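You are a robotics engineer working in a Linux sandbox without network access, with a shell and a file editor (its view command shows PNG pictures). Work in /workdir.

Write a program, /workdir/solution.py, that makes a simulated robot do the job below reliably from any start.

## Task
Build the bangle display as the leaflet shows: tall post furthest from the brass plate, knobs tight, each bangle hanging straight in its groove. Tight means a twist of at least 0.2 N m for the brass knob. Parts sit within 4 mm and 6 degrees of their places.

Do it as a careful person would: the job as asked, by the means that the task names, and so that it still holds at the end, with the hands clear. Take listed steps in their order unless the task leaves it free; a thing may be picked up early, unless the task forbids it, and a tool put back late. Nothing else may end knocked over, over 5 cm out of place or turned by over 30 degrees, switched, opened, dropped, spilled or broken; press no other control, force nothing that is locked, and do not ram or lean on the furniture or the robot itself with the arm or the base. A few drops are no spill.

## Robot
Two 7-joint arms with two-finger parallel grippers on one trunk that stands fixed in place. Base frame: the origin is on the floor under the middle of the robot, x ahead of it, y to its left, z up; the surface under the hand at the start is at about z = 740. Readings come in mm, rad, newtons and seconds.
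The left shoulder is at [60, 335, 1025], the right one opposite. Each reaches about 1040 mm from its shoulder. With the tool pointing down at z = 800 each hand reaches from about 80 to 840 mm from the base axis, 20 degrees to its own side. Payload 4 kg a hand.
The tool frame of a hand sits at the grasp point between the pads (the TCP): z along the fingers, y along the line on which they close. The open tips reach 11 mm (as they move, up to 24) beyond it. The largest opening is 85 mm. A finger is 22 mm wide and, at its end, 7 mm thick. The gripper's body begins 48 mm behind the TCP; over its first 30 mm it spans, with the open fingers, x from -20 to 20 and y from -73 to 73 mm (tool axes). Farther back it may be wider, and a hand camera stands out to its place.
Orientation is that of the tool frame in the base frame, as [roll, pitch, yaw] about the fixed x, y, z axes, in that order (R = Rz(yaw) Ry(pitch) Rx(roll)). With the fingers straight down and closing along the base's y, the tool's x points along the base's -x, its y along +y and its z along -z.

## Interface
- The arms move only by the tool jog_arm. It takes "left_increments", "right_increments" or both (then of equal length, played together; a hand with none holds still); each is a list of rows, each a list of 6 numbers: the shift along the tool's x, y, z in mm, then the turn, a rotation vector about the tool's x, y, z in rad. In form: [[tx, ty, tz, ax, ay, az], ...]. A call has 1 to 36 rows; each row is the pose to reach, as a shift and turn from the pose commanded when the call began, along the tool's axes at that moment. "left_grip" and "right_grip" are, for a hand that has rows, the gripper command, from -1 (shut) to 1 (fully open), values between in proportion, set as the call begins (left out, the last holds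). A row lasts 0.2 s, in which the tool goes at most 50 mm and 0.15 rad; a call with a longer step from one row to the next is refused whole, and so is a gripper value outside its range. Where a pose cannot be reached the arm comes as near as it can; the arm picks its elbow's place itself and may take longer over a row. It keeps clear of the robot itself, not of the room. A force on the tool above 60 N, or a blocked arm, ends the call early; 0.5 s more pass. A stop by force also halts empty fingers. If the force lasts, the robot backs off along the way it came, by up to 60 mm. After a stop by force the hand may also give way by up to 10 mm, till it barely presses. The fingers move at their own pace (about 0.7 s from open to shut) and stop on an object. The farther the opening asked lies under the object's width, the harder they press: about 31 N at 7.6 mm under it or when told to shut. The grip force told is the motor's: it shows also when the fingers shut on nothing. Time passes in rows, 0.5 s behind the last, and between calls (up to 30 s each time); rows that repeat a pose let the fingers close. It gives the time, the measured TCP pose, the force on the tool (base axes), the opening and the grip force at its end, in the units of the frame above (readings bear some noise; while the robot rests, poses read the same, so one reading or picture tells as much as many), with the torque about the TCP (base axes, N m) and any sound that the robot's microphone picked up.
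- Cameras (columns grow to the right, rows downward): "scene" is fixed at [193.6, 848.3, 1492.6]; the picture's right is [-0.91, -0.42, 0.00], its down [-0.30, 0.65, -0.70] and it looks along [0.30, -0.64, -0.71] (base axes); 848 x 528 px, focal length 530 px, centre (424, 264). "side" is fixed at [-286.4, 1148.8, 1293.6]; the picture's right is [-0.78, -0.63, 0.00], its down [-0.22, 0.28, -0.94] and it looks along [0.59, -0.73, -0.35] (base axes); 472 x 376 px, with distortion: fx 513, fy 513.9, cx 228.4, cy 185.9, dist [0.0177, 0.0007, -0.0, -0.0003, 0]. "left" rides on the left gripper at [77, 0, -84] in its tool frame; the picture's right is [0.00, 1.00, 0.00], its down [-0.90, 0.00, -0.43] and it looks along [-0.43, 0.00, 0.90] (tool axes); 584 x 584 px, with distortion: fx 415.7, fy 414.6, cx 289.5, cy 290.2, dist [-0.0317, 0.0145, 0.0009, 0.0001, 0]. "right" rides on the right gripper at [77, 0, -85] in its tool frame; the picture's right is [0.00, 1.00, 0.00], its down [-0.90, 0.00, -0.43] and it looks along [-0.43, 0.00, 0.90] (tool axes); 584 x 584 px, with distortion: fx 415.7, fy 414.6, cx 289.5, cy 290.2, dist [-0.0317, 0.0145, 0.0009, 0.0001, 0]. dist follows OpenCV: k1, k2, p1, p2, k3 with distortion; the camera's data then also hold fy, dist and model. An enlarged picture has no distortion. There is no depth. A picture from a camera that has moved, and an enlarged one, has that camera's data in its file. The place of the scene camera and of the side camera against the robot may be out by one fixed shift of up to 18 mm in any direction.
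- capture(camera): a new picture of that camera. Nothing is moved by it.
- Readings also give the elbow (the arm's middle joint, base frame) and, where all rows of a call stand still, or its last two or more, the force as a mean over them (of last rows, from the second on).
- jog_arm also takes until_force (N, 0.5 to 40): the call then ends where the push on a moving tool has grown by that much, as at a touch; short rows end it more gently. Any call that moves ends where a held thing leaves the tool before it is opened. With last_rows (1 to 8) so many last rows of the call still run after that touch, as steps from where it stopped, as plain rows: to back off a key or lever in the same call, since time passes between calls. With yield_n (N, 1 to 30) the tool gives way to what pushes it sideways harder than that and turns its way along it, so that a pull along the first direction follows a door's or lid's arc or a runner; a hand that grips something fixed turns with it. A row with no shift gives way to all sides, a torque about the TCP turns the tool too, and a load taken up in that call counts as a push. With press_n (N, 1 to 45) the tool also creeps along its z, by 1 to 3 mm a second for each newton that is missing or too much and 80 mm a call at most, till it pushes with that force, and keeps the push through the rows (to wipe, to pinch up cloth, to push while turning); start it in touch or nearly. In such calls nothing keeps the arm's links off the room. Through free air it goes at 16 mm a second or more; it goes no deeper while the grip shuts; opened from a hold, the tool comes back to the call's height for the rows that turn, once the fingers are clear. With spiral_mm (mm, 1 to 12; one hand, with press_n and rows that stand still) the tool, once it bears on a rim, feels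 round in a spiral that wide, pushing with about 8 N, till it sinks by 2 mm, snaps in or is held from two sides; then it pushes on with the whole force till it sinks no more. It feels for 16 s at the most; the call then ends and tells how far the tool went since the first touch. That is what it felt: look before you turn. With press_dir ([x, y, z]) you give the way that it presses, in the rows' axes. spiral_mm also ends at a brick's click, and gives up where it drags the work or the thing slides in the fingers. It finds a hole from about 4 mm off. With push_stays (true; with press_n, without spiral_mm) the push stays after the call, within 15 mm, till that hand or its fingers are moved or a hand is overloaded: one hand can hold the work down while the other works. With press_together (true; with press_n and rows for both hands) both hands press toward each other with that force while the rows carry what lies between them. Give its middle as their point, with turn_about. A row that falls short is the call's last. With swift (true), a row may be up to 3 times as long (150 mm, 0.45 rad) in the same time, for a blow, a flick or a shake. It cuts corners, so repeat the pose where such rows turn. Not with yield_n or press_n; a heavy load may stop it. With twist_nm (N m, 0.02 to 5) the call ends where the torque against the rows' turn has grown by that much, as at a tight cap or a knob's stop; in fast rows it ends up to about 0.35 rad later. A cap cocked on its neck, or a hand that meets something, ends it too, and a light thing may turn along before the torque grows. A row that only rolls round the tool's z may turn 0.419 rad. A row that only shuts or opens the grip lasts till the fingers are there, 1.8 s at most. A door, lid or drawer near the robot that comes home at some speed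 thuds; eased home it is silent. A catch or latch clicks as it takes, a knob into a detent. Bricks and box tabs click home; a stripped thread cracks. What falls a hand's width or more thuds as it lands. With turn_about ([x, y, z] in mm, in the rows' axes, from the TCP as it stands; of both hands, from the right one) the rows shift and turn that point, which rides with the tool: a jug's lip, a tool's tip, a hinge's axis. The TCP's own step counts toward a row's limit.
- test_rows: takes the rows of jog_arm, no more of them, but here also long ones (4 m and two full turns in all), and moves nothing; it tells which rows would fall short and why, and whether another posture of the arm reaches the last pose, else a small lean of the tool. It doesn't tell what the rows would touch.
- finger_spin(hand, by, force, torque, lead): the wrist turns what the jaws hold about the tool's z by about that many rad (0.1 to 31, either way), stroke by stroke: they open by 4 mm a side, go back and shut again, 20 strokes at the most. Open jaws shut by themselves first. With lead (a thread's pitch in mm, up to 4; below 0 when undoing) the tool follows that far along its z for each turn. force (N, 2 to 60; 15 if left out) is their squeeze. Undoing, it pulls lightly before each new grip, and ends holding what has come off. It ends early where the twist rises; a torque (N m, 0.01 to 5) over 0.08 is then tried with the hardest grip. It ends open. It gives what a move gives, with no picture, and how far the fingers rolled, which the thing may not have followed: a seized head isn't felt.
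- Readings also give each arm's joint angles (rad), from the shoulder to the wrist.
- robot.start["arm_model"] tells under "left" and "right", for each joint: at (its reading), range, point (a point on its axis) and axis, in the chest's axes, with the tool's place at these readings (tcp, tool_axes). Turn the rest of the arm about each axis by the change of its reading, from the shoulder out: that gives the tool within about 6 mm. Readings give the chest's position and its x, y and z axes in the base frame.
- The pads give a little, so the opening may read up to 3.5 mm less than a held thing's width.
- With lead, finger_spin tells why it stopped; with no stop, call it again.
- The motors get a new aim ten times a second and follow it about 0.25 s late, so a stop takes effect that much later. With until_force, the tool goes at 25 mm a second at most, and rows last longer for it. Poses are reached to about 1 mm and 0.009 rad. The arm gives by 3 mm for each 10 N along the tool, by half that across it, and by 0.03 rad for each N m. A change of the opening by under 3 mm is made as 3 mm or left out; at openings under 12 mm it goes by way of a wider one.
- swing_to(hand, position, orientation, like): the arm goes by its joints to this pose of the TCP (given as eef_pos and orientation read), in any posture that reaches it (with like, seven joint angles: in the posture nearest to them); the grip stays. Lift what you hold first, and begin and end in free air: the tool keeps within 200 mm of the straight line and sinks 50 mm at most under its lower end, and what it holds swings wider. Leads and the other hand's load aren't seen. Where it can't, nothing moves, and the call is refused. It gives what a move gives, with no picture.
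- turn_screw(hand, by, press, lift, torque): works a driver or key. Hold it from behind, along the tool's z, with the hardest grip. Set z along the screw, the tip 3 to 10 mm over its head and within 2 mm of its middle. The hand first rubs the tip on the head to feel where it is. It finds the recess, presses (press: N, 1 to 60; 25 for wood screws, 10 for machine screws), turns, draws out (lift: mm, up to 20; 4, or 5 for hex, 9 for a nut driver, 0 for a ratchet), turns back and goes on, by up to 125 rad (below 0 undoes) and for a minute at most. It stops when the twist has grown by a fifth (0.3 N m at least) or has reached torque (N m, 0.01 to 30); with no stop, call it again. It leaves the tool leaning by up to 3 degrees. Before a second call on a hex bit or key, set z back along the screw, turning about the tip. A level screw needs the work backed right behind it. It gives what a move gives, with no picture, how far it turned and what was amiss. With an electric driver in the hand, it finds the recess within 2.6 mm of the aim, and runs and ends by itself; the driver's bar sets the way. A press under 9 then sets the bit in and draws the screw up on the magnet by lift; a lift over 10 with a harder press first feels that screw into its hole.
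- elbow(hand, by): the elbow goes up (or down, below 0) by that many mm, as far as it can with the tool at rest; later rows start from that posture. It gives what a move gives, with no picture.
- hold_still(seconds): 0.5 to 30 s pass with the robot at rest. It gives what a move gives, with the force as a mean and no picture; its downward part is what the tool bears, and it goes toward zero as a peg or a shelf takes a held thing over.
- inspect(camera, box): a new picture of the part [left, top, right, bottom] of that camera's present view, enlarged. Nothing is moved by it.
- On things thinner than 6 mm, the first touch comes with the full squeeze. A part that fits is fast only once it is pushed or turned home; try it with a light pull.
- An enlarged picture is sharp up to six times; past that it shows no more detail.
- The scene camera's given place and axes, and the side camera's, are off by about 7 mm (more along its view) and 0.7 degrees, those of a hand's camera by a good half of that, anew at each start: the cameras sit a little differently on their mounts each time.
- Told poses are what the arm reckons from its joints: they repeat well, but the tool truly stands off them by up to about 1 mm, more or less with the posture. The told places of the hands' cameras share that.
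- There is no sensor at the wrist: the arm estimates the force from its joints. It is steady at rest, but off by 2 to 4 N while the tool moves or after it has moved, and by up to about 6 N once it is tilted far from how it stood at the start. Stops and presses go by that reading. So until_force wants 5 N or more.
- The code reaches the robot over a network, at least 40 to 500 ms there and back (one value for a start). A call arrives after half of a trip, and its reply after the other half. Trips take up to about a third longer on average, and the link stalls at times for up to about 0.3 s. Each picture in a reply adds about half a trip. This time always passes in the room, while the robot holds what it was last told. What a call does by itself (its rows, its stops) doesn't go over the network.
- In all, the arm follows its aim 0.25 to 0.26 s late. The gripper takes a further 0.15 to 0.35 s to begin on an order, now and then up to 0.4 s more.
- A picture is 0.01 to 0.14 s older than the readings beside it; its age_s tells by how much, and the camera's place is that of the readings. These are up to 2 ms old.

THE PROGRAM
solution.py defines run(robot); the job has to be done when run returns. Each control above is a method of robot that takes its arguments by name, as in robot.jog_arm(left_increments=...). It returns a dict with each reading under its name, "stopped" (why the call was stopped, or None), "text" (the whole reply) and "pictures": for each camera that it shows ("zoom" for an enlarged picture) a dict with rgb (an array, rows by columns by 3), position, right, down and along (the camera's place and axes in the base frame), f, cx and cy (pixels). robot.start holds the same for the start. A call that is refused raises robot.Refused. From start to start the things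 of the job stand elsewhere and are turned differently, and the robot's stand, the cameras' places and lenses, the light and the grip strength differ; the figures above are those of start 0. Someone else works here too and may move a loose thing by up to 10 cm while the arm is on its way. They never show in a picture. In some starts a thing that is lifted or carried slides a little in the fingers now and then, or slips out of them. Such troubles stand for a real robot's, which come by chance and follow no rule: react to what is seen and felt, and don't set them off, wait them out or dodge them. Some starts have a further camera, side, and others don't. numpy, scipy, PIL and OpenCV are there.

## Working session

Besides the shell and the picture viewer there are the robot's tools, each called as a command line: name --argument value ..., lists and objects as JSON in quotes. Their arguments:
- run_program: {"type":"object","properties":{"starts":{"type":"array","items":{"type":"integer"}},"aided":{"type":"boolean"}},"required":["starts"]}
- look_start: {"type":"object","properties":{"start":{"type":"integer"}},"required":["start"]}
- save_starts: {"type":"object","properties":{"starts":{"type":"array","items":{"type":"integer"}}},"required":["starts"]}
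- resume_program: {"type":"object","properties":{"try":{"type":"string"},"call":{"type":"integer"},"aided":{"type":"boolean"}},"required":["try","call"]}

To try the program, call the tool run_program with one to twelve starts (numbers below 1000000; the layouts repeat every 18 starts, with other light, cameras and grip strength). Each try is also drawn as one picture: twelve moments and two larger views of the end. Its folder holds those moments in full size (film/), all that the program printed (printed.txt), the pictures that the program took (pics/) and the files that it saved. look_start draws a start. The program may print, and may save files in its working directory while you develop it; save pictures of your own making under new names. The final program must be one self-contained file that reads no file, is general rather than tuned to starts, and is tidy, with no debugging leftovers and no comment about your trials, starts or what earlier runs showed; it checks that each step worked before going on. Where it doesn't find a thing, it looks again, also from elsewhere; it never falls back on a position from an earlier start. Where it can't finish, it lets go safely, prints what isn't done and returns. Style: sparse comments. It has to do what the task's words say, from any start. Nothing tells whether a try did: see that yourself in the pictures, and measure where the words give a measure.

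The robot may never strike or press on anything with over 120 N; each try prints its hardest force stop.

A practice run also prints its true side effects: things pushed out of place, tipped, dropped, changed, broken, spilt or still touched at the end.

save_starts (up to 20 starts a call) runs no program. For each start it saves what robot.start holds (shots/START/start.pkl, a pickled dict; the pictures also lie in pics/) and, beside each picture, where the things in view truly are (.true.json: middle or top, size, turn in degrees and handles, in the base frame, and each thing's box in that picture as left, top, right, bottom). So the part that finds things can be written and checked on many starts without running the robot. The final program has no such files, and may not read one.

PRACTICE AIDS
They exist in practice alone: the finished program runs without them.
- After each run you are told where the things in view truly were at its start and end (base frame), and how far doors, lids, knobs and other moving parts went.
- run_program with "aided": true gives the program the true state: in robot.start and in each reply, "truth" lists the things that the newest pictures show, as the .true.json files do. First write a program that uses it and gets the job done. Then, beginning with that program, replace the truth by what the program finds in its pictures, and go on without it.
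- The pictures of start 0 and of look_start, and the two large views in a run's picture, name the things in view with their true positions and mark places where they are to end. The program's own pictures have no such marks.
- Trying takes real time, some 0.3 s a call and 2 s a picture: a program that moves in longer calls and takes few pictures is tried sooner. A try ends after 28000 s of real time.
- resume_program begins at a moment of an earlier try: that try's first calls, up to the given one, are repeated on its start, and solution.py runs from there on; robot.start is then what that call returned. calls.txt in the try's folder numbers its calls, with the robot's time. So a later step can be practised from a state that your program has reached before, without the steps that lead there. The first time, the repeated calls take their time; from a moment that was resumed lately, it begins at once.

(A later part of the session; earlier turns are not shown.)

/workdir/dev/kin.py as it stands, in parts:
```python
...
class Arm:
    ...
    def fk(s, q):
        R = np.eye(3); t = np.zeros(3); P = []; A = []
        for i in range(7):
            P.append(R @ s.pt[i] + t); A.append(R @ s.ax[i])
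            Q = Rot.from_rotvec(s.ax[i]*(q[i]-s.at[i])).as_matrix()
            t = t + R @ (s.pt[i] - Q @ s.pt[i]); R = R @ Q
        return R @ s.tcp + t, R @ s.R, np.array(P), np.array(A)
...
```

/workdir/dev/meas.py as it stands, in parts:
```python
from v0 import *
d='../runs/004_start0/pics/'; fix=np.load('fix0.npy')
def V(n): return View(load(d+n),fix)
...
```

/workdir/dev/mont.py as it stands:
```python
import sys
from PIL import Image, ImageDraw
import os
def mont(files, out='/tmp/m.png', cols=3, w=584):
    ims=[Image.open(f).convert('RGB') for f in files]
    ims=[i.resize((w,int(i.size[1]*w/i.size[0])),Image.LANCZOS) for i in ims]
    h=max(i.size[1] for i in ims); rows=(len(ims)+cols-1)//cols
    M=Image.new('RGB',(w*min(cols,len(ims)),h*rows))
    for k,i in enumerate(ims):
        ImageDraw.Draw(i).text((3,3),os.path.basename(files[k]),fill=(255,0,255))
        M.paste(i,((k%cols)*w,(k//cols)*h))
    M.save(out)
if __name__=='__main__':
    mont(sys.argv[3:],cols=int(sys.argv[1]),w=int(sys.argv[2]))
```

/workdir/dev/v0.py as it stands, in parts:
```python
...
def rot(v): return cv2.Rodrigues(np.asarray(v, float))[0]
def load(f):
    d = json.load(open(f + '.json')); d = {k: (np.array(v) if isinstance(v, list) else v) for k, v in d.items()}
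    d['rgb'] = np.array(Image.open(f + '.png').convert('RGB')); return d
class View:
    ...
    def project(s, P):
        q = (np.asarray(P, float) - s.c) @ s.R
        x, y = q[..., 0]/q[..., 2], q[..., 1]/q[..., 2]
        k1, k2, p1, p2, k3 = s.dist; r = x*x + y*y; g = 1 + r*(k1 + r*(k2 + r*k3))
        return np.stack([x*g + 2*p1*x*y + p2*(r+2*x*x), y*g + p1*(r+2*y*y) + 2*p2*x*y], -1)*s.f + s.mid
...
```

View /tmp/m1.png

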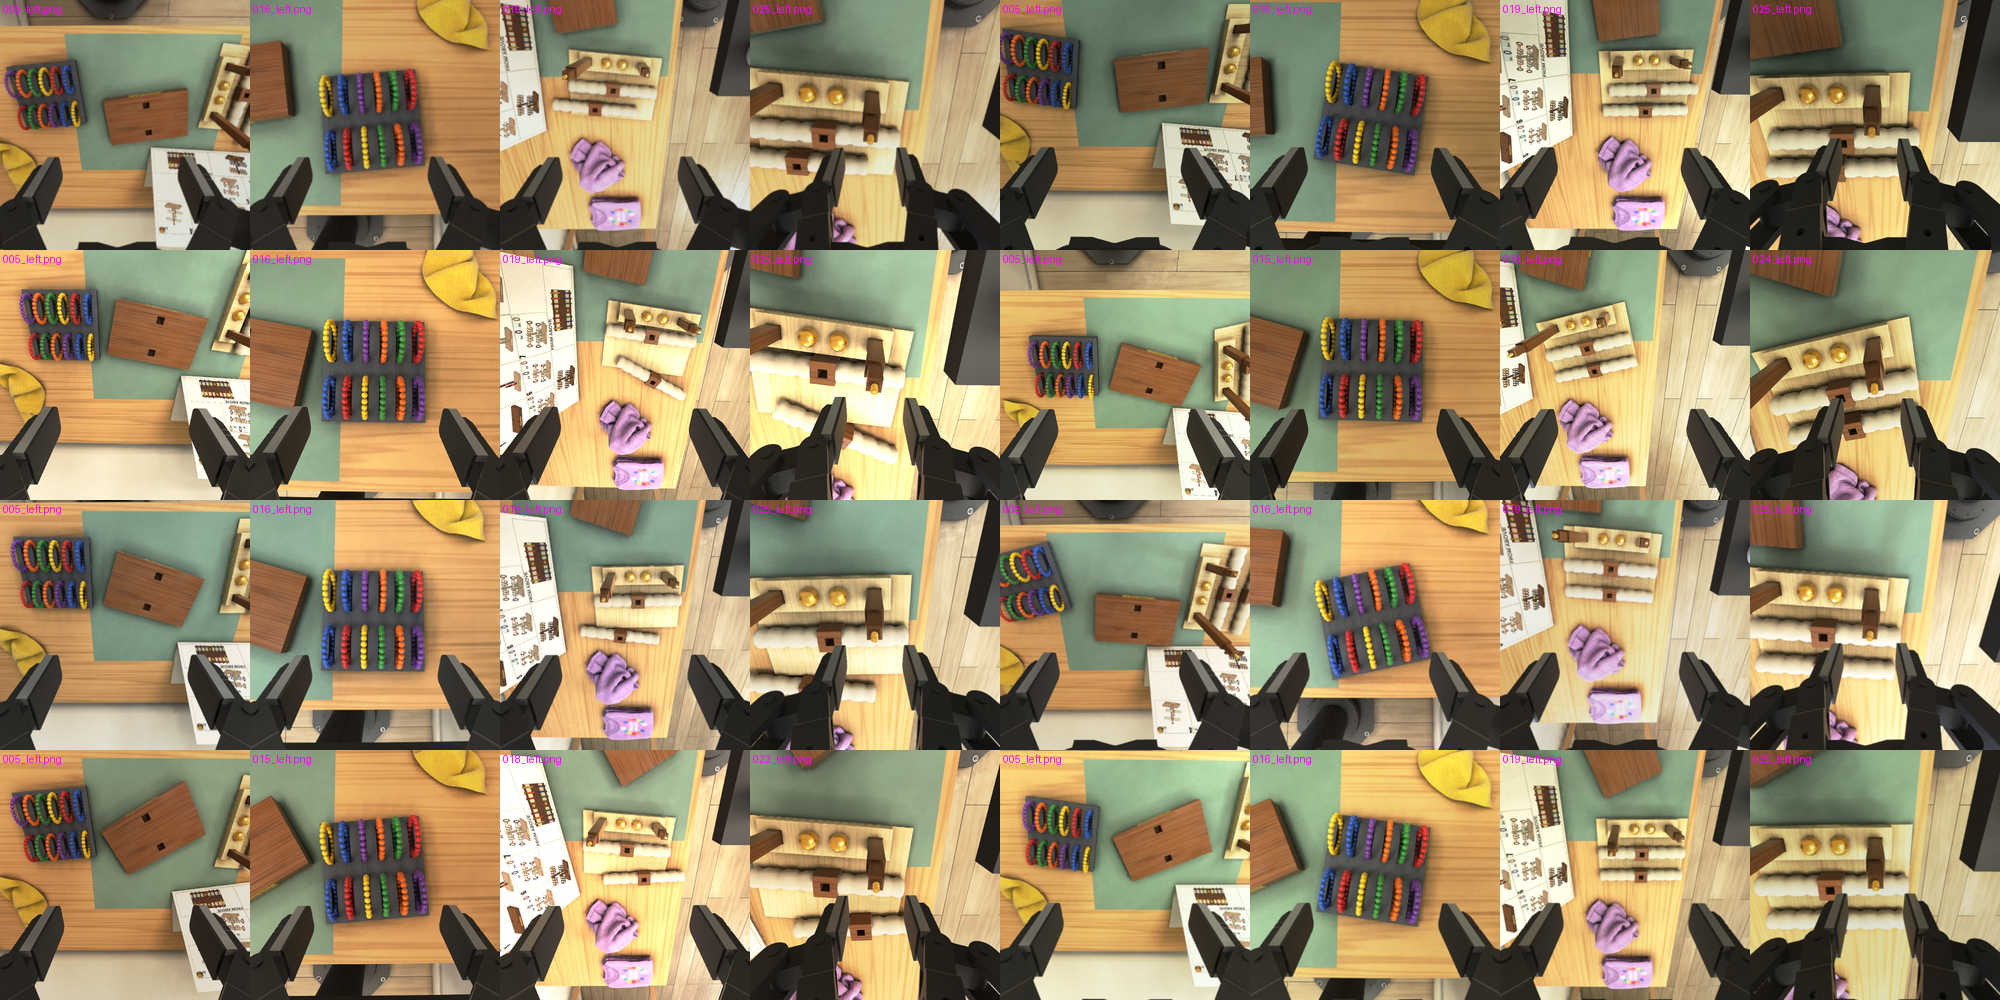

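```bash
cd /workdir/dev; ls ../runs/00[4-8]_start0/pics/ | grep -v json; cat ../runs/006_start0/solution.py | sed -n '/^def run/,$p'; cat ../runs/007_start0/solution.py | sed -n '/^def run/,$p'
```

```text
../runs/004_start0/pics/:
000_left.png
000_right.png
000_scene.png
000_side.png
005_left.png
007_left.png
010_left.png
012_left.png
015_left.png
017_left.png
020_left.png
022_left.png
025_left.png
027_left.png
030_left.png
032_left.png
035_left.png
037_left.png
040_left.png
042_left.png
044_left.png
047_left.png
048_zoom.png
052_left.png
053_left.png
054_zoom.png
055_left.png
056_zoom.png
057_left.png
058_zoom.png
060_left.png
061_zoom.png
065_left.png
066_left.png
067_zoom.png
068_left.png
069_zoom.png
070_left.png
071_zoom.png
077_zoom.png
081_zoom.png
083_zoom.png
086_zoom.png
088_zoom.png
090_zoom.png
094_zoom.png

../runs/005_start0/pics/:
000_left.png
000_right.png
000_scene.png
000_side.png
006_left.png
009_left.png
011_left.png
014_left.png
017_left.png
018_left.png
019_zoom.png
020_zoom.png
023_left.png
024_zoom.png
026_left.png
027_zoom.png
030_left.png
031_zoom.png
036_left.png
041_left.png
043_left.png
046_left.png
048_left.png
052_left.png
053_left.png
054_zoom.png
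055_zoom.png
057_left.png
058_zoom.png
061_left.png
062_zoom.png
067_left.png
072_left.png
074_left.png
077_left.png
080_left.png
083_left.png
086_left.png
087_zoom.png
090_left.png
097_left.png
101_left.png
104_left.png
106_left.png
108_left.png
112_left.png
114_left.png
115_zoom.png
118_left.png
122_left.png
125_left.png

../runs/006_start0/pics/:
000_left.png
000_right.png
000_scene.png
000_side.png
012_left.png
013_zoom.png
027_left.png
028_zoom.png
064_left.png
067_left.png
070_left.png
073_left.png
074_zoom.png
077_left.png
078_zoom.png
085_zoom.png
088_zoom.png
091_zoom.png
096_left.png
099_left.png
102_left.png
105_left.png
106_zoom.png
108_left.png
109_zoom.png
111_zoom.png
114_zoom.png
117_zoom.png
120_zoom.png
123_left.png

../runs/007_start0/pics/:
124_left.png
126_left.png
129_left.png
132_left.png
134_left.png
138_left.png
142_left.png
144_left.png
146_left.png
150_left.png
153_left.png
155_left.png
159_left.png
162_left.png
165_left.png
167_left.png
171_left.png
174_left.png
176_left.png
180_left.png
183_left.png
185_left.png
187_left.png
192_left.png
195_left.png
197_left.png
201_left.png
204_left.png
206_left.png
208_left.png
211_left.png

../runs/008_start0/pics/:
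125_left.png
def run(robot):
    x = X(robot); L = 'left'
    park(x)
    pl = np.array([449.44, 181.41]); a = D(-67.9); ey = np.array([-np.sin(a), np.cos(a)]); ex = np.array([np.cos(a), np.sin(a)])
    Rt = Rz(D(91))@DOWN; Rp = Rz(a+np.pi)@DOWN
    x.swing(L, [400, 250, 1100], Rt)
    for xy, zs, off in (((350.5,402.6), 860, -48), ((500.5,404.3), 950, 48)):
        x.go(L, [*xy, 1100], Rt, grip=G(40))
        x.go(L, [*xy, zs+26], Rt, step=25)
        x.rel(L, [0,0,0], hold=0, grip=-1)
        x.rel(L, [0,0,60], n=6, hold=1)
        h = pl + off*ey
        x.go(L, [xy[0], 300, zs+90], Rt)
        x.go(L, [*h, zs+26+25], Rp)
        x.zoom(L, [*h, 772], 45)
        x.rel(L, [0,0,-35], n=14, until_force=6)
        if x.pose(L)[0][2] > zs+26+12:
            x.rel(L, [0,0,0], hold=3, press_n=12, spiral_mm=4)
        x.rel(L, [0,0,0], hold=0, grip=G(30))
        x.go(L, [*h, 1100], Rp)
    for xy, zs, off in (((425.4,477.9), 860, -48), ((424.15,552.9), 950, 48)):
        Rb = Rz(D(181))@DOWN
        x.swing(L, [400, 400, 1100], Rb)
        x.go(L, [*xy, 900], Rb, grip=G(58))
        x.go(L, [*xy, 776], Rb, step=20)
        x.rel(L, [0,0,0], hold=0, grip=-1)
        x.go(L, [*xy, 1100], Rb)
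        h = pl + off*ey
        x.go(L, [*h, 1100], Rp)
        x.go(L, [*h, zs+30+55], Rp)
        x.rel(L, [0,0,-70], n=25, until_force=6)
        x.rel(L, [0,0,0], hold=0, grip=G(50))
        x.go(L, [*h, 1100], Rp)
    for xy, zs, off in (((403.7,402.6), 859, -48), ((447.7,402.9), 949, 48)):
        Rk = Rz(D(181))@DOWN
        x.swing(L, [400, 400, 1100], Rk)
        x.go(L, [*xy, 850], Rk, grip=G(42)); x.cap(L)
        x.go(L, [*xy, 796], Rk, step=20)
        x.rel(L, [0,0,0], hold=0, grip=-1); x.cap(L)
        x.go(L, [*xy, 1100], Rk); x.cap(L)
        h = pl + off*ey
        Rq = Rz(D(250))@DOWN
        x.go(L, [*h, 1100], Rq)
        x.go(L, [*h, zs+46+26+12], Rq); x.cap(L); x.zoom('scene', [*h, zs+50], 25)
        x.rel(L, [0,0,-25], n=15, until_force=5); x.cap(L); x.zoom('scene', [*h, zs+50], 25)
        if off < 0:
            x.rel(L, [0,0,0], w=[0,0,-3.5], n=12, hold=1, press_n=6)
            x.rel(L, [0,0,0], hold=0, grip=G(34))
            x.rel(L, [0,0,0], w=[0,0,2.2], n=6, hold=1)
        for i in range(4):
            t0 = x.r['clock']
            x.r = robot.finger_spin(hand=L, by=31 if i or off<0 else 1.5, lead=1, torque=0.35); x.show(L, f'spin {x.r["clock"]-t0:.1f}'); print(x.r['left_joint angles'])
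            x.zoom('scene', [*h, zs+50], 25)
            if 'twist' in x.r['text'] and 'no stop' not in x.r['text'] and x.pose(L)[0][2] < zs+36+26+1.5: break
        x.rel(L, [0,0,0], hold=0, grip=G(45))
        x.go(L, [*h, 1100])
    x.cap(L)
def run(robot):
    import pickle
    x = X(robot); L = 'left'
    print([k for k in robot.start])
    if 'arm_model' not in robot.start:
        robot.start['arm_model'] = pickle.load(open('/workdir/shots/0/start.pkl','rb'))['arm_model']
    pl = np.array([449.44, 181.41]); a = D(-67.9); ey = np.array([-np.sin(a), np.cos(a)]); ex = np.array([np.cos(a), np.sin(a)])
    def ori(yaw, t): return Rz(yaw+np.pi)@Ry(D(t))@DOWN
    x.swing(L, [420,-100,1100], ori(D(-2), 25)); x.cap(L)
    for b, t1, t2, off, zb, g in (((367.4,-142.6), 20, 10, -48, 877, 45), ((470.4,-178.6), 30, 0, -48, 877, -45), ((370.4,-80.6), 20, 30, 48, 967, 45), ((469.4,-210.6), 30, 20, 48, 967, -45)):
        R = ori(D(-2), t1); c = np.array([*b, 786.]); p = c - R[:,2]*53.5
        x.go(L, [p[0], p[1], 1080], R, grip=G(20))
        x.go(L, p - 40*R[:,2], R); x.cap(L)
        x.go(L, p, R, step=20)
        x.rel(L, [0,0,0], grip=-1); x.cap(L)
        x.rel(L, [0,0,80], n=4, hold=1); x.cap(L)
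        R = ori(a+np.pi/2, t2); ax = np.r_[pl+off*ey, zb]; e = np.r_[ex, 0]
        x.go(L, [p[0], p[1], 1120])
        q = ax + e*np.sign(g)*158 - R[:,2]*53.5
        x.go(L, [q[0], q[1], 1120], R)
        x.go(L, q, R); x.cap(L)
        q = ax + e*g - R[:,2]*53.5
        x.go(L, q, R, step=25)
        x.go(L, q - [0,0,10], R, step=5); x.cap(L)
        x.rel(L, [0,0,0], grip=G(19)); x.cap(L)
        x.rel(L, -40*R[:,2], n=2, hold=1); x.cap(L)
        p = x.pose(L)[0]; x.go(L, [p[0], p[1], 1120])
    x.swing(L, *lookpose([*pl, 930], 330, a+np.pi*1.5, D(5))); x.cap(L)
    x.zoom('scene', [*pl, 900], 90)
    # tightness of the tall knob
    h = pl + 48*ey; Rq = Rz(D(200))@DOWN
    x.go(L, [*h, 1100], Rq, grip=G(40)); x.go(L, [*h, 1012], Rq, step=25)
    x.rel(L, [0,0,0], grip=-1)
    for i in range(12):
        x.rel(L, [0,0,0], w=[0,0,0.015], n=1, hold=2)
    for i in range(14):
        x.rel(L, [0,0,0], w=[0,0,-0.02], n=1, hold=2)
    x.rel(L, [0,0,0], grip=G(35))
    x.rel(L, [0,0,0], w=[0,0,2.4], n=6); x.rel(L, [0,0,0], w=[0,0,-4.8], n=12); x.rel(L, [0,0,0], w=[0,0,4.8], n=12, twist_nm=0.2)
    x.go(L, [*h, 1100])
```

```bash
cd /workdir/dev; p5=../runs/005_start0/pics; p6=../runs/006_start0/pics; python3 mont.py 5 400 $p5/{011,014,017,023,026}_left.png $p5/027_zoom.png $p5/{041,046,057}_left.png $p5/058_zoom.png $p5/{074,077,080,083,086}_left.png $p6/{064,067,070,073,077}_left.png; cp /tmp/m.png /tmp/m1.png; p7=../runs/007_start0/pics; python3 mont.py 5 400 $p7/{124,126,129,132,134,138,142,144,146,187,192,195,197,201,204,206,208,211}_left.png; cp /tmp/m.png /tmp/m2.png
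```

```text
(no output)
```

View /tmp/m1.png

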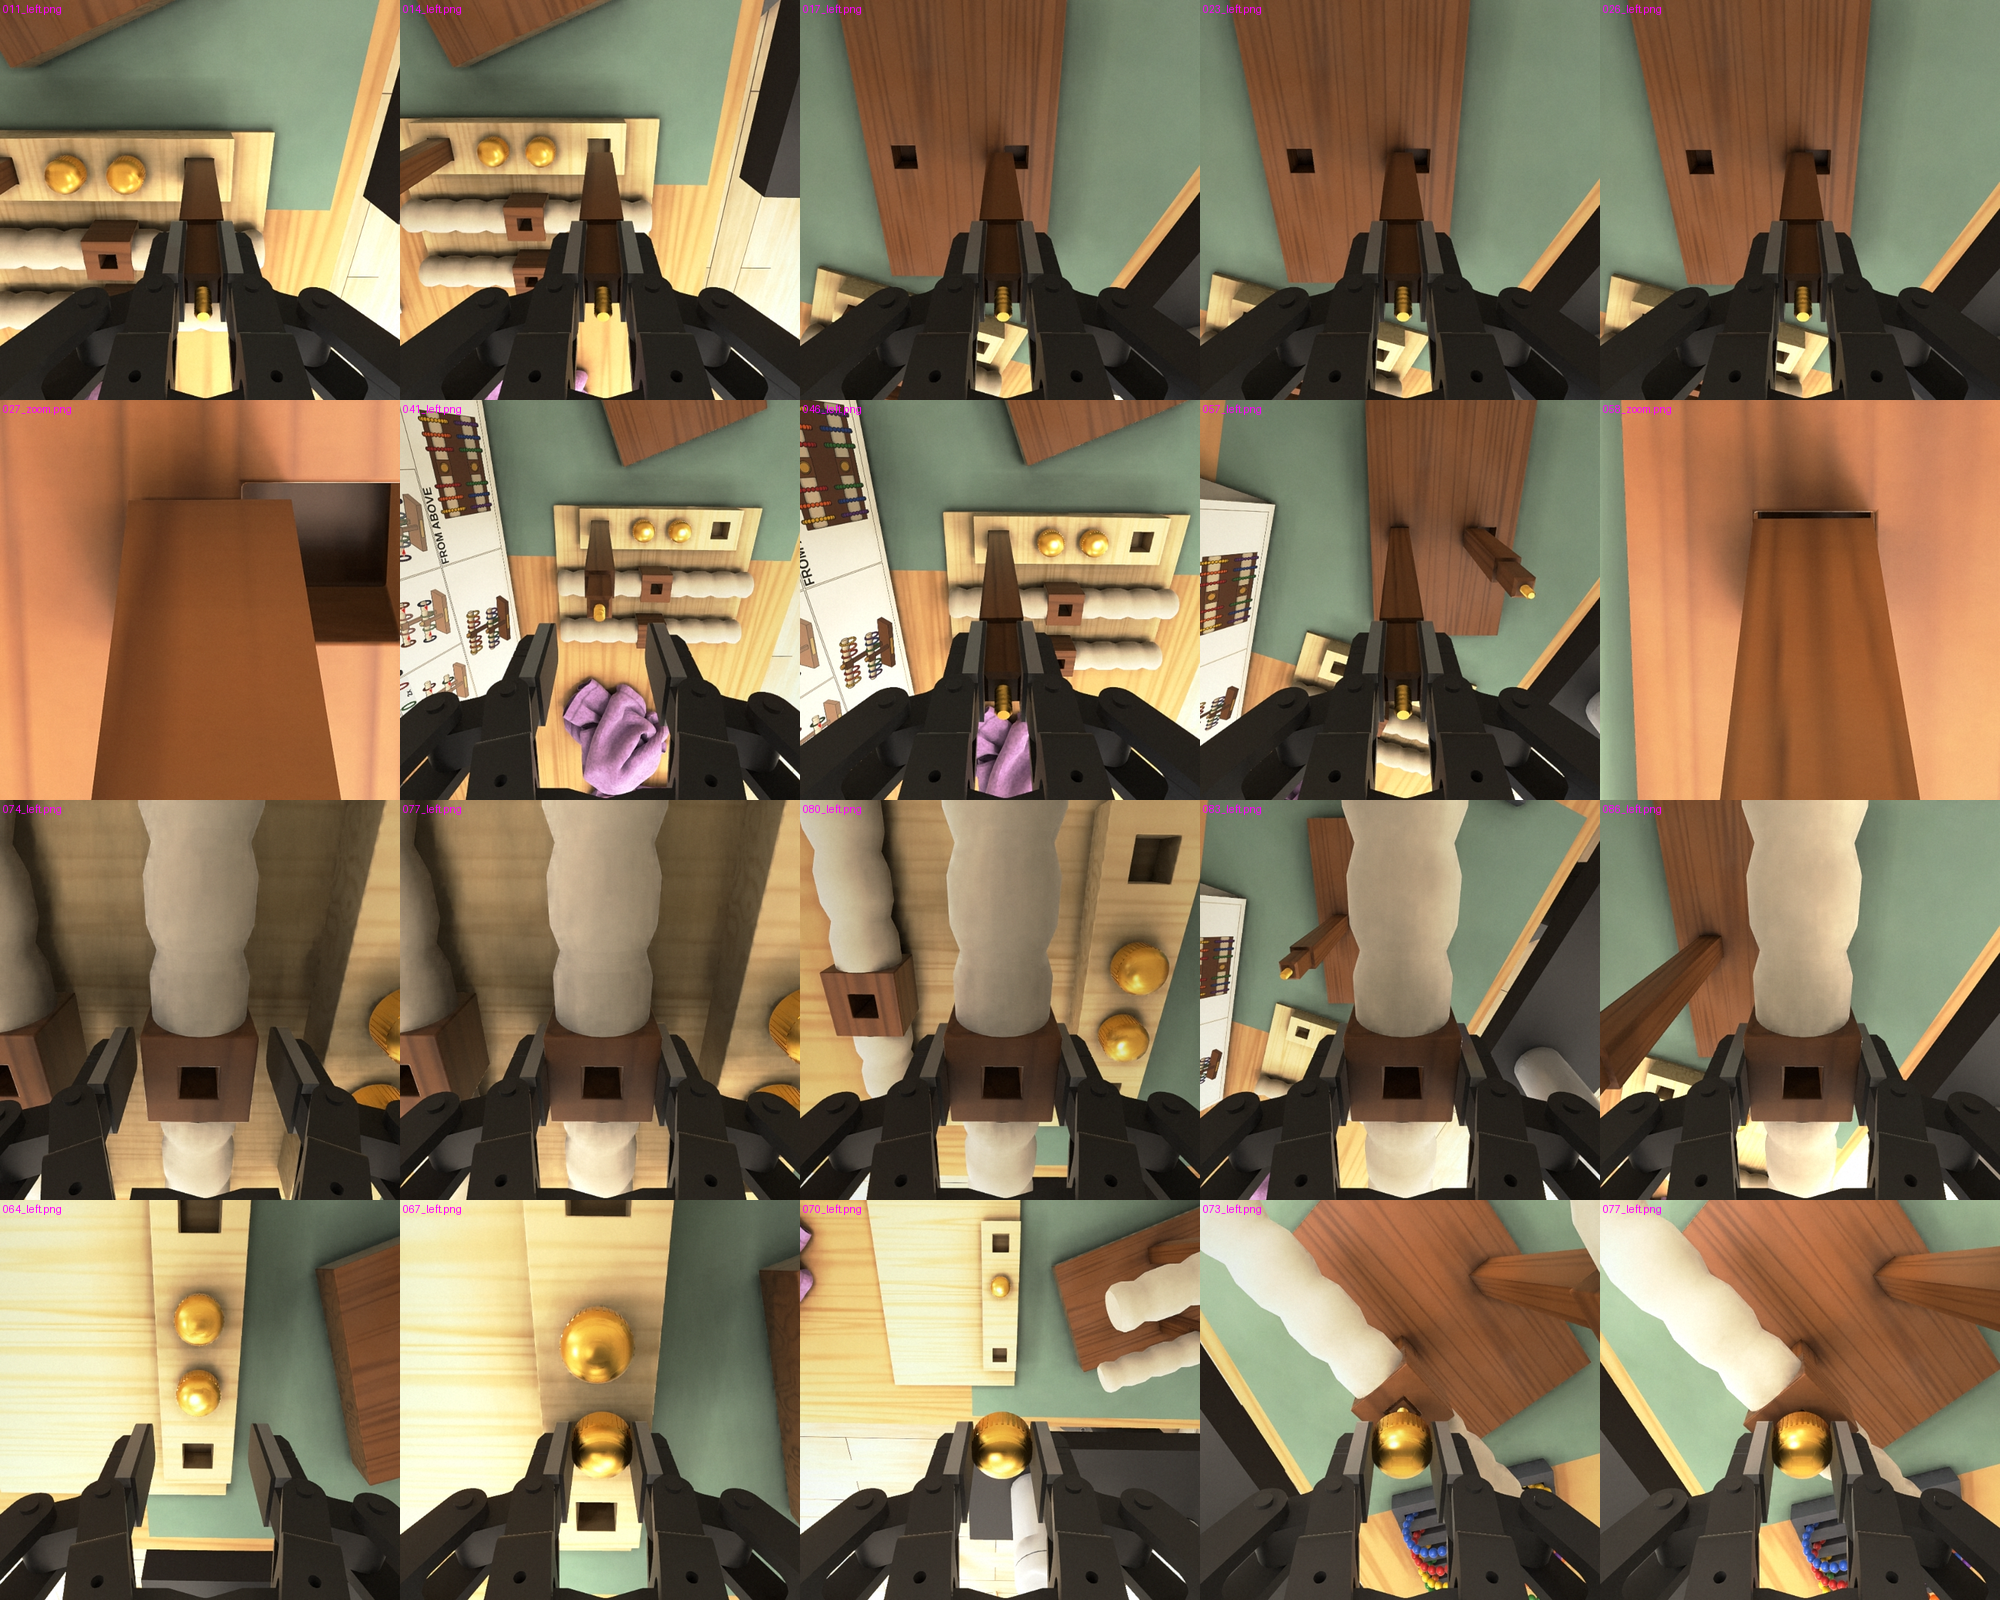

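View /tmp/m2.png

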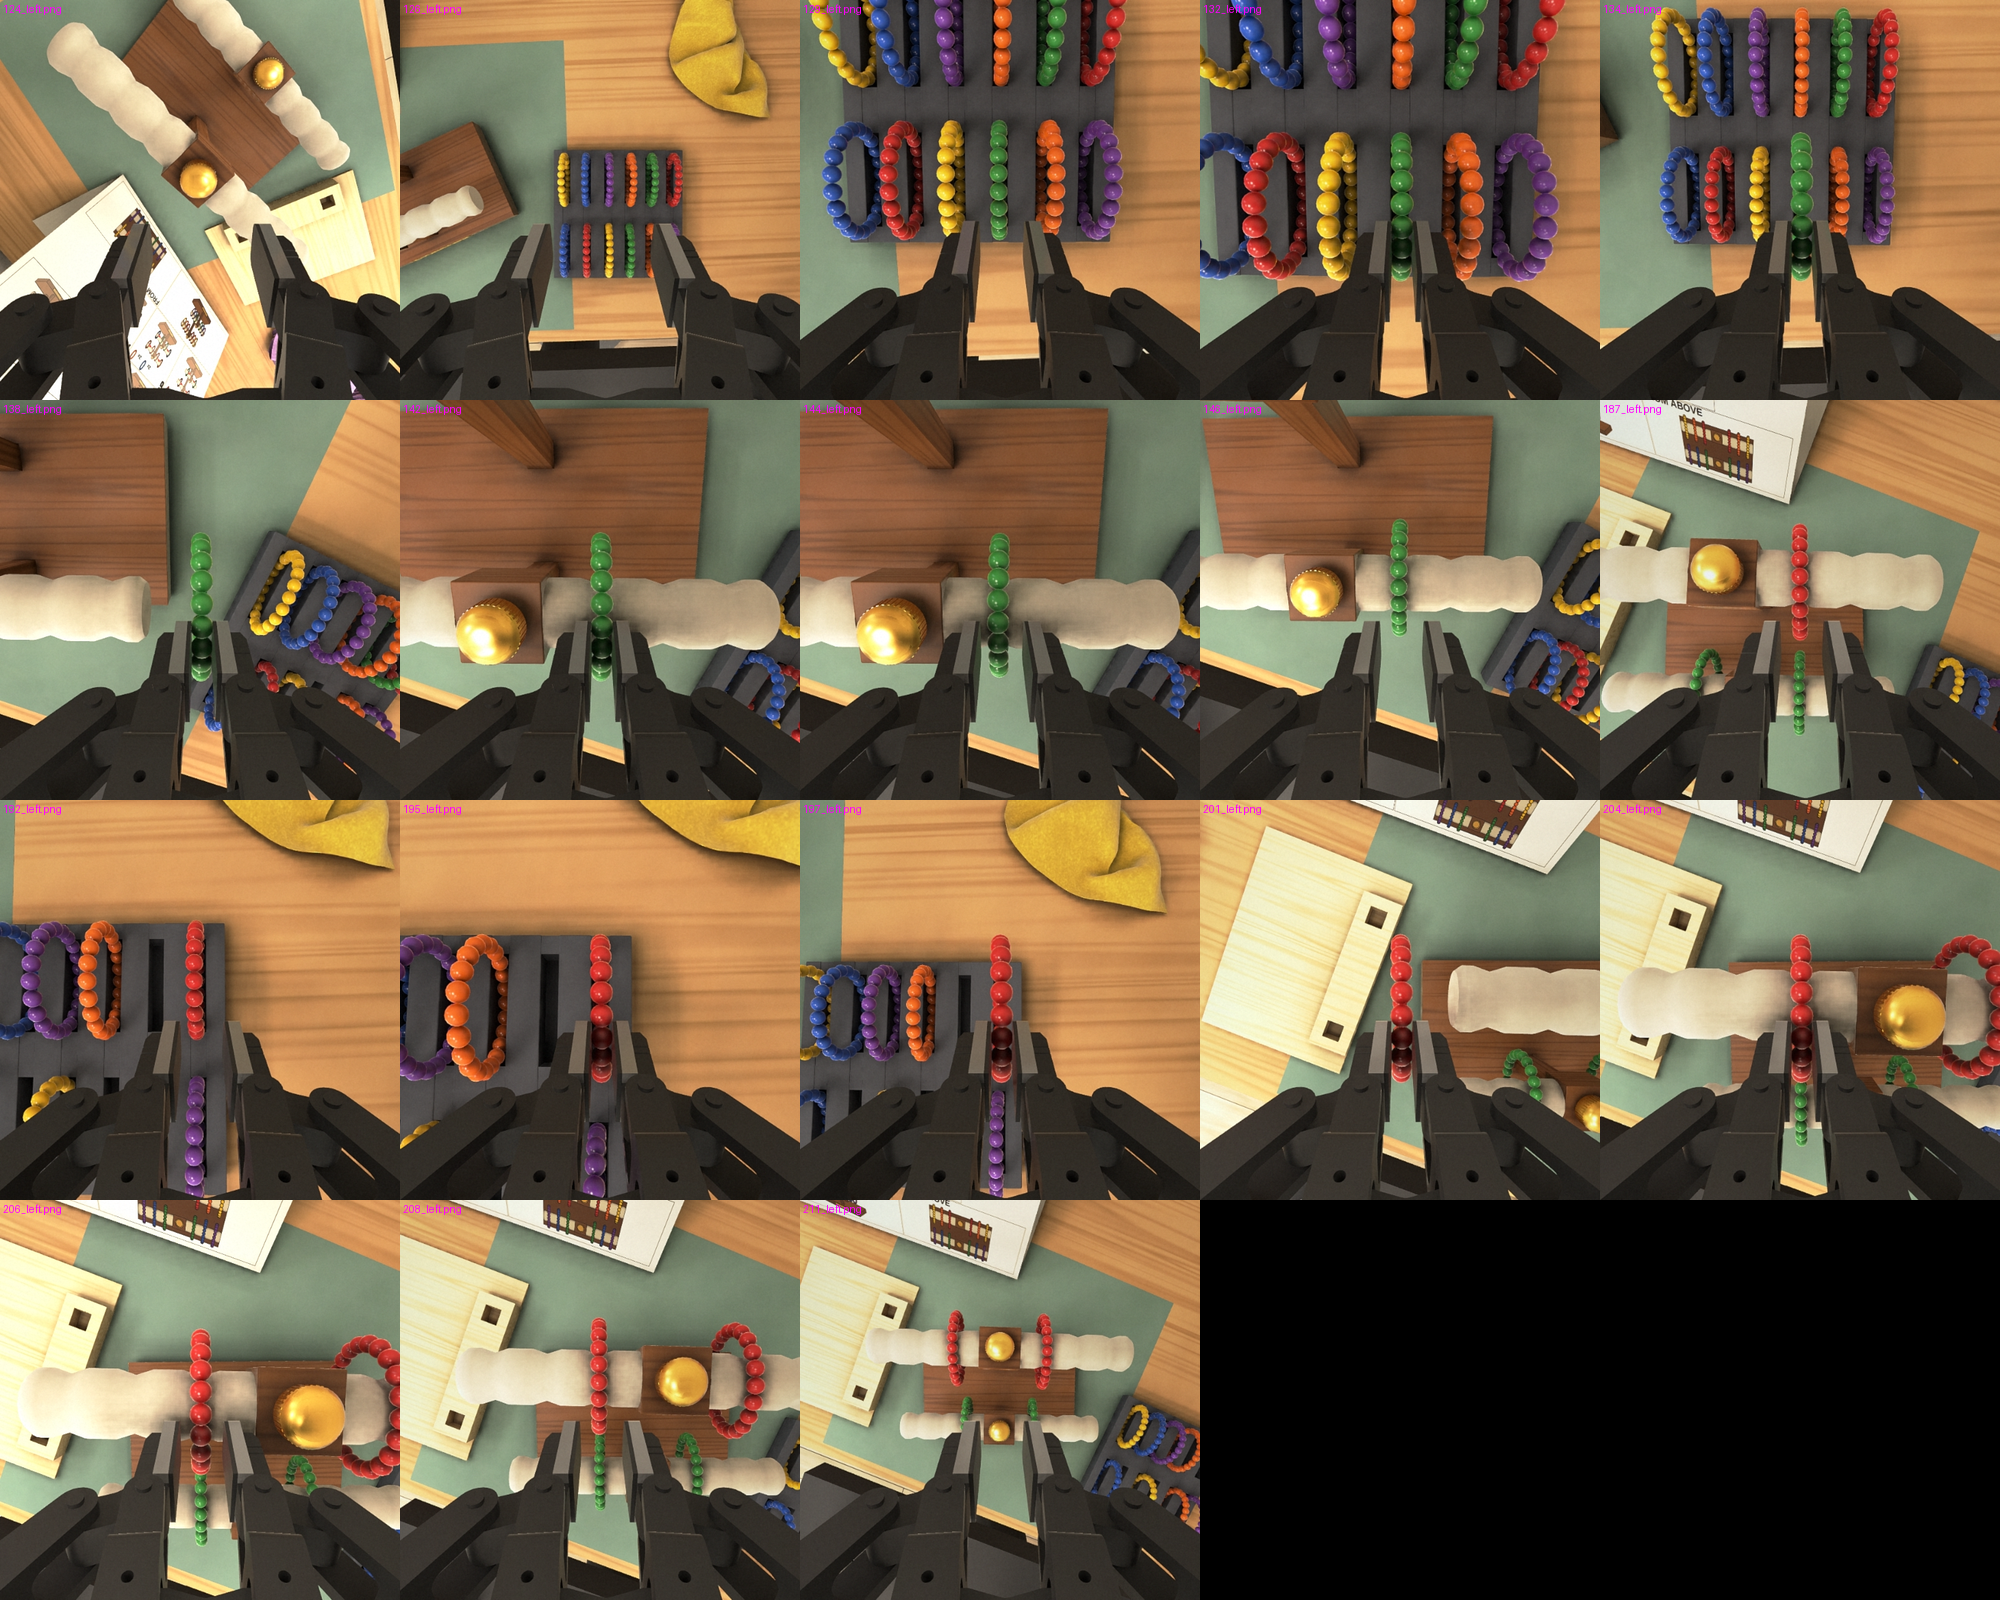

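```bash
cd /workdir/dev; cat > st1.py <<'E'
from v0 import *
import glob
S=(1,3,4,5,6,7,8,11,13,14)
def truth(s):
    T={}
    for f in glob.glob(f'../shots/{s}/pics/*.true.json'):
        for t in json.load(open(f))['things']: T[(t['name'],tuple(t['centre']))]=t
    return list(T.values())
def col(v,P):
    uv=v.project(np.array(P,float).reshape(-1,3)); 
    c=np.array([v.img[int(y)-1:int(y)+2,int(x)-1:int(x)+2].reshape(-1,3).mean(0) for x,y in uv if 2<x<580 and 2<y<580]); c=np.median(c,0)+4
    return f'{np.log(c[0]/c[1]):5.2f}{np.log(c[1]/c[2]):5.2f}{c.max():4.0f}|'
if __name__=='__main__':
  print('plinth0 plinth3 mat table(box) table(tray) hub velvet post tray')
  for s in S:
    F=sorted(glob.glob(f'../runs/009_start{s}/pics/*_left.png'))[1:]; V=[View(load(f[:-4])) for f in F]; T=truth(s)
    g=lambda n:[t for t in T if n in t['name']]
    pl=np.array(g('plinth')[0]['centre']); pl[2]=770
    Q=pl+np.array([[0,0,0],[0,50,0],[0,-50,0],[10,80,0],[10,-80,0]])
    b=g('bar')[0]; R=rot([0,0,np.radians(b['yaw'])]); c=np.array(b['centre'])
    tp=np.array(g('tall')[0]['centre']); sp=np.array(g('short')[0]['centre'])
    bb=np.mean([t['centre'] for t in g('bangle')],0)
    print(f'{s:2d}',col(V[0],Q),col(V[3],Q),col(V[0],[[300,50,740],[330,100,740]]),col(V[4],[[bb[0]+150,-200,740],[bb[0]+120,-170,740],[bb[0]-130,-200,740]]),col(V[5],[[300,600,740],[320,650,740]]),col(V[5],c+np.array([[14,0,18],[-14,0,18],[0,14,18],[0,-14,18]])@R.T),col(V[5],c+np.array([[60,0,15],[-60,0,15],[100,0,15],[-100,0,15]])@R.T),col(V[6],tp+np.array([[0,-10,0],[0,-10,-30],[0,-10,30]])))
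E
python3 st1.py; cat kin.py | head -30
```

```text
plinth0 plinth3 mat table(box) table(tray) hub velvet post tray
 1  0.44 0.51 140|  0.42 0.38 152|  0.22 0.43 134|  0.30 0.47 207|  0.09 0.32 226|  0.43 0.42 145|  0.04 0.14 230|  0.29 0.41  94|
 3  0.39 0.44 146|  0.36 0.40 165|  0.11 0.37 142|  0.28 0.47 226|  0.07 0.35 220|  0.37 0.39 156| -0.00 0.15 243|  0.21 0.39  95|
 4  0.39 0.50 117|  0.32 0.39 134| -0.19 0.19 122|  0.25 0.44 178|  0.13 0.48 257|  0.31 0.35 152|  0.01 0.15 245|  0.33 0.48  83|
 5  0.45 0.49 162|  0.40 0.41 190| -0.16 0.18 176|  0.32 0.51 232|  0.20 0.45 198|  0.40 0.38 162|  0.01 0.13 258|  0.30 0.44 112|
 6  0.43 0.52 157|  0.36 0.43 148|  0.15 0.28 147|  0.27 0.51 206|  0.06 0.22 225|  0.42 0.45 158|  0.02 0.13 250|  0.24 0.42  93|
 7  0.41 0.43 142|  0.39 0.37 173| -0.19 0.14 160|  0.30 0.41 219|  0.21 0.44 254|  0.39 0.38 144|  0.04 0.12 250|  0.23 0.34  98|
 8  0.43 0.47 142|  0.42 0.38 171|  0.10 0.29 133|  0.28 0.51 246|  0.04 0.20 233|  0.43 0.39 158|  0.02 0.08 237|  0.35 0.45 103|
11  0.42 0.44 160|  0.37 0.32 179|  0.03 0.28 144|  0.24 0.49 200|  0.11 0.32 240|  0.40 0.42 148|  0.02 0.12 245|  0.29 0.47  74|
13  0.48 0.47 135|  0.47 0.43 181| -0.12 0.21 147|  0.33 0.50 215|  0.13 0.50 258|  0.47 0.44 184| -0.00 0.08 259|  0.28 0.39 108|
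14  0.43 0.51 170|  0.41 0.44 188| -0.19 0.23 192|  0.23 0.53 237|  0.16 0.50 249|  0.39 0.42 155|  0.03 0.17 249|  0.26 0.45  93|
import numpy as np, pickle
from scipy.spatial.transform import Rotation as Rot
class Arm:
    def __init__(s, start, h):
        m = start['arm_model'][h]
        s.at = np.array(m['at']); s.rng = np.array(m['range']); s.pt = np.array(m['point']) + start['chest position']
        s.ax = np.array(m['axis']); s.ax /= np.linalg.norm(s.ax, axis=1)[:, None]
        s.tcp = np.array(m['tcp']) + start['chest position']; s.R = np.array(m['tool_axes']).T
    def fk(s, q):
        R = np.eye(3); t = np.zeros(3); P = []; A = []
        for i in range(7):
            P.append(R @ s.pt[i] + t); A.append(R @ s.ax[i])
            Q = Rot.from_rotvec(s.ax[i]*(q[i]-s.at[i])).as_matrix()
            t = t + R @ (s.pt[i] - Q @ s.pt[i]); R = R @ Q
        return R @ s.tcp + t, R @ s.R, np.array(P), np.array(A)
if __name__ == '__main__':
    st = pickle.load(open('../shots/0/start.pkl', 'rb'))
    a = Arm(st, 'right')
    np.set_printoptions(precision=1, suppress=True)
    for q in ([-0.757, 0.148, -0.969, 1.593, 0.122, 1.463, 2.923], [-0.686, 0.372, -1.309, 2.042, 0.457, 0.81, 3.014], [-0.749, 0.349, -1.405, 1.902, 0.424, 1.038, 2.868], [-0.775, 0.326, -1.408, 1.913, 0.384, 0.993, 2.95]):
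        p, R, P, A = a.fk(q); print(p, P[3])
    import json
    # wall positions from the scene pictures
    for s in range(18):
        st = pickle.load(open(f'../shots/{s}/start.pkl', 'rb'))
        print(s, st['right_elbow'], st['left_elbow'], st['left_joint angles'], st['right_joint angles'])
```

```bash
cd /workdir/dev; python3 - <<'E'
import pickle, numpy as np
from kin import Arm
np.set_printoptions(precision=2, suppress=True, linewidth=170)
for s in (0,6,8):
    st=pickle.load(open(f'../shots/{s}/start.pkl','rb')); a=Arm(st,'left')
    p,R,P,A=a.fk(np.zeros(7)); 
    if s==0: print(a.rng.T); print(P); print(A); print(p,R); print(list(st.keys()))
    print(st['chest position'], st['chest axes'], P[1], st['left_eef_pos'], st['right_eef_pos'], st['left_orientation'])
from st1 import truth
for s in range(18):
    T=truth(s); g=lambda n:[t for t in T if n in t['name']]
    st=pickle.load(open(f'../shots/{s}/start.pkl','rb'))
    B=np.array([t['centre'] for t in g('bangle')])
    print(s, g('plinth')[0]['centre'], g('plinth')[0]['yaw'], 'posts',[t['centre'][:2] for t in g('short')+g('tall')], 'bars',[(t['centre'],t['yaw'],t['tilt']) for t in g('bar')], 'box',B.mean(0)[:2].round(), st['left_eef_pos'])
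E
```

```text
[[-3.05 -2.2  -3.05  0.03 -3.05 -2.04 -3.05]
 [ 3.05  2.2   3.05  2.53  3.05  2.04  3.05]]
[[  60.    330.    896.3 ]
 [  59.96  335.41 1024.7 ]
 [  60.04  341.7  1235.12]
 [  60.01  335.33 1445.5 ]
 [  60.05  328.95 1653.97]
 [  60.08  328.84 1759.87]
 [  60.14  328.64 1927.27]]
[[ 0.  0. -1.]
 [-0.  1.  0.]
 [ 0. -0.  1.]
 [-0.  1. -0.]
 [ 0.  0.  1.]
 [-0.  1.  0.]
 [-0.  0.  1.]]
[  60.14  328.74 2069.37] [[-1. -0. -0.]
 [ 0. -1.  0.]
 [-0.  0.  1.]]
['stopped', 'text', 'clock', 'left_eef_pos', 'left_orientation', 'left_contact_force', 'left_ft_torque', 'left_opening', 'left_gripper_force', 'left_joint angles', 'left_elbow', 'right_eef_pos', 'right_orientation', 'right_contact_force', 'right_ft_torque', 'right_opening', 'right_gripper_force', 'right_joint angles', 'right_elbow', 'chest position', 'chest axes', 'pictures', 'arm_model']
[-0.0, -0.0, 1024.7] [[1.0, 0.0004, 0.0], [-0.0004, 1.0, 0.0], [0.0, 0.0, 1.0]] [  59.96  335.41 1024.7 ] [427.5, 169.8, 1096.6] [500.5, -211.3, 990.9] [-3.14, 0.0, 3.142]
[-0.2, 0.2, 1024.8] [[1.0, 0.0, 0.0], [0.0, 1.0, 0.0], [0.0, 0.0, 1.0]] [  59.79  335.6  1024.8 ] [527.3, 130.6, 1029.0] [469.4, -275.0, 1079.5] [3.14, -0.002, 3.142]
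[-0.2, 0.0, 1025.0] [[1.0, 0.0004, 0.0], [-0.0004, 1.0, 0.0], [0.0, 0.0, 1.0]] [  59.83  335.39 1025.  ] [374.7, 28.0, 1020.7] [503.0, -445.4, 1031.3] [3.141, 0.0, -3.141]
0 [450.0, 183.0, 755.0] -68.0 posts [[351.0, 404.0], [501.0, 405.0]] bars [([425.0, 554.0, 764.0], 1.0, 0), ([426.0, 479.0, 764.0], 1.0, 0)] box [ 426. -129.] [427.5, 169.8, 1096.6]
1 [579.0, 142.0, 755.0] -82.0 posts [[415.0, 367.0], [564.0, 353.0]] bars [([554.0, 494.0, 764.0], 174.0, 0), ([497.0, 435.0, 764.0], -5.0, 0)] box [ 512. -166.] [515.8, 172.0, 1009.9]
2 [528.0, 122.0, 755.0] -94.0 posts [[348.0, 417.0], [497.0, 395.0]] bars [([445.0, 554.0, 764.0], -9.0, 0), ([434.0, 480.0, 764.0], -9.0, 0)] box [ 459. -139.] [434.1, 152.2, 1053.6]
3 [569.0, 134.0, 755.0] -97.0 posts [[427.0, 351.0], [577.0, 366.0]] bars [([469.0, 528.0, 764.0], 23.0, 0), ([494.0, 433.0, 764.0], 6.0, 0)] box [ 529. -188.] [537.3, 81.5, 1007.1]
4 [470.0, 173.0, 755.0] -83.0 posts [[330.0, 357.0], [480.0, 360.0]] bars [([402.0, 509.0, 764.0], 1.0, 0), ([381.0, 443.0, 764.0], 2.0, 0)] box [ 447. -175.] [529.9, 119.8, 1023.2]
5 [477.0, 149.0, 755.0] -101.0 posts [[314.0, 382.0], [463.0, 362.0]] bars [([379.0, 569.0, 762.0], -30.0, 10), ([394.0, 425.0, 764.0], 173.0, 0)] box [ 456. -119.] [504.2, 202.4, 1029.6]
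6 [620.0, 161.0, 755.0] -106.0 posts [[521.0, 373.0], [667.0, 407.0]] bars [([560.0, 536.0, 764.0], 13.0, 0), ([577.0, 463.0, 764.0], 13.0, 0)] box [ 590. -121.] [527.3, 130.6, 1029.0]
7 [491.0, 145.0, 755.0] -107.0 posts [[356.0, 395.0], [506.0, 398.0]] bars [([484.0, 593.0, 761.0], 172.0, 9), ([429.0, 471.0, 764.0], 1.0, 0)] box [ 446. -135.] [516.2, 168.9, 1002.1]
8 [591.0, 103.0, 755.0] -95.0 posts [[420.0, 308.0], [570.0, 296.0]] bars [([507.0, 452.0, 764.0], -5.0, 0), ([501.0, 377.0, 764.0], -5.0, 0)] box [ 475. -220.] [374.7, 28.0, 1020.7]
9 [488.0, 207.0, 755.0] -104.0 posts [[414.0, 399.0], [564.0, 409.0]] bars [([478.0, 554.0, 764.0], 4.0, 0), ([484.0, 479.0, 764.0], 4.0, 0)] box [ 467. -114.] [444.0, 119.1, 1059.3]
10 [550.0, 178.0, 755.0] -109.0 posts [[434.0, 403.0], [584.0, 418.0]] bars [([494.0, 560.0, 764.0], 6.0, 0), ([502.0, 485.0, 764.0], 6.0, 0)] box [ 491. -123.] [433.0, 153.8, 1085.3]
11 [525.0, 197.0, 755.0] -83.0 posts [[432.0, 409.0], [582.0, 393.0]] bars [([523.0, 551.0, 764.0], -6.0, 0), ([371.0, 388.0, 764.0], -99.0, 3)] box [ 495. -114.] [525.3, 140.8, 997.3]
12 [536.0, 114.0, 755.0] -102.0 posts [[465.0, 347.0], [615.0, 336.0]] bars [([551.0, 491.0, 764.0], -4.0, 0), ([505.0, 429.0, 764.0], -10.0, 0)] box [ 525. -171.] [536.9, 82.7, 1002.1]
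13 [469.0, 145.0, 755.0] -60.0 posts [[379.0, 400.0], [529.0, 387.0]] bars [([405.0, 566.0, 764.0], -178.0, 0), ([460.0, 468.0, 764.0], -5.0, 0)] box [ 457. -135.] [445.2, 115.0, 1040.3]
14 [500.0, 175.0, 755.0] -66.0 posts [[343.0, 405.0], [493.0, 406.0]] bars [([416.0, 555.0, 764.0], 1.0, 0), ([417.0, 480.0, 764.0], 1.0, 0)] box [ 486. -127.] [530.6, 118.0, 992.4]
15 [516.0, 181.0, 755.0] -67.0 posts [[367.0, 403.0], [516.0, 391.0]] bars [([430.0, 558.0, 764.0], 165.0, 0), ([448.0, 472.0, 764.0], -5.0, 0)] box [ 506. -115.] [445.7, 114.2, 1088.2]
16 [503.0, 154.0, 755.0] -73.0 posts [[352.0, 409.0], [501.0, 390.0]] bars [([433.0, 574.0, 764.0], 12.0, 0), ([436.0, 474.0, 764.0], -7.0, 0)] box [ 470. -123.] [511.8, 182.7, 1024.4]
17 [529.0, 98.0, 755.0] -72.0 posts [[431.0, 335.0], [576.0, 374.0]] bars [([410.0, 508.0, 764.0], -172.0, 0), ([484.0, 427.0, 764.0], 15.0, 0)] box [ 450. -173.] [444.9, 116.2, 1067.9]
```

```bash
cd /workdir/dev; cat > pr.py <<'E'
from v0 import *
fix=np.load('fix0.npy')
def plane(v,o,ex,ey,w,h,s):
    X,Y=np.meshgrid(np.arange(-w,w,1/s),np.arange(-h,h,1/s))
    uv=v.project(np.array(o)+X[...,None]*np.array(ex)+Y[...,None]*np.array(ey)).astype(np.float32)
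    im=cv2.remap(v.rgb,uv[...,0],uv[...,1],cv2.INTER_CUBIC)
    return im
a=np.radians(-67.9); ex=np.array([np.cos(a),np.sin(a),0]); ey=np.array([-np.sin(a),np.cos(a),0])
pl=np.array([449.44,181.41,0])
out=[]
for f,off,z in (('146',-48,877),('187',48,967),('208',48,967),('211',48,967)):
    v=View(load(f'../runs/007_start0/pics/{f}_left'),fix)
    o=pl+off*ey+[0,0,z]; d=v.c-o; d-=ex*(d@ex); n=np.cross(d,ex); n/=np.linalg.norm(n)
    im=plane(v,o,ex,n,140,28,7).copy()
    for x in range(-130,131,10):
        cv2.line(im,(int((x+140)*7),0),(int((x+140)*7),40 if x%50 else 60),(255,0,255),1); cv2.putText(im,str(x),(int((x+140)*7)+2,14),0,.45,(255,0,255))
    for y in (-18,18): cv2.line(im,(0,(y+28)*7),(1960,(y+28)*7),(0,255,255),1)
    out.append(im)
Image.fromarray(np.vstack(out)).save('/tmp/m1.png')
E
python3 pr.py; python3 mont.py 4 490 ../runs/006_start0/pics/{074,078,085,106}_zoom.png; cp /tmp/m.png /tmp/m2.png
```

```text
(no output)
```

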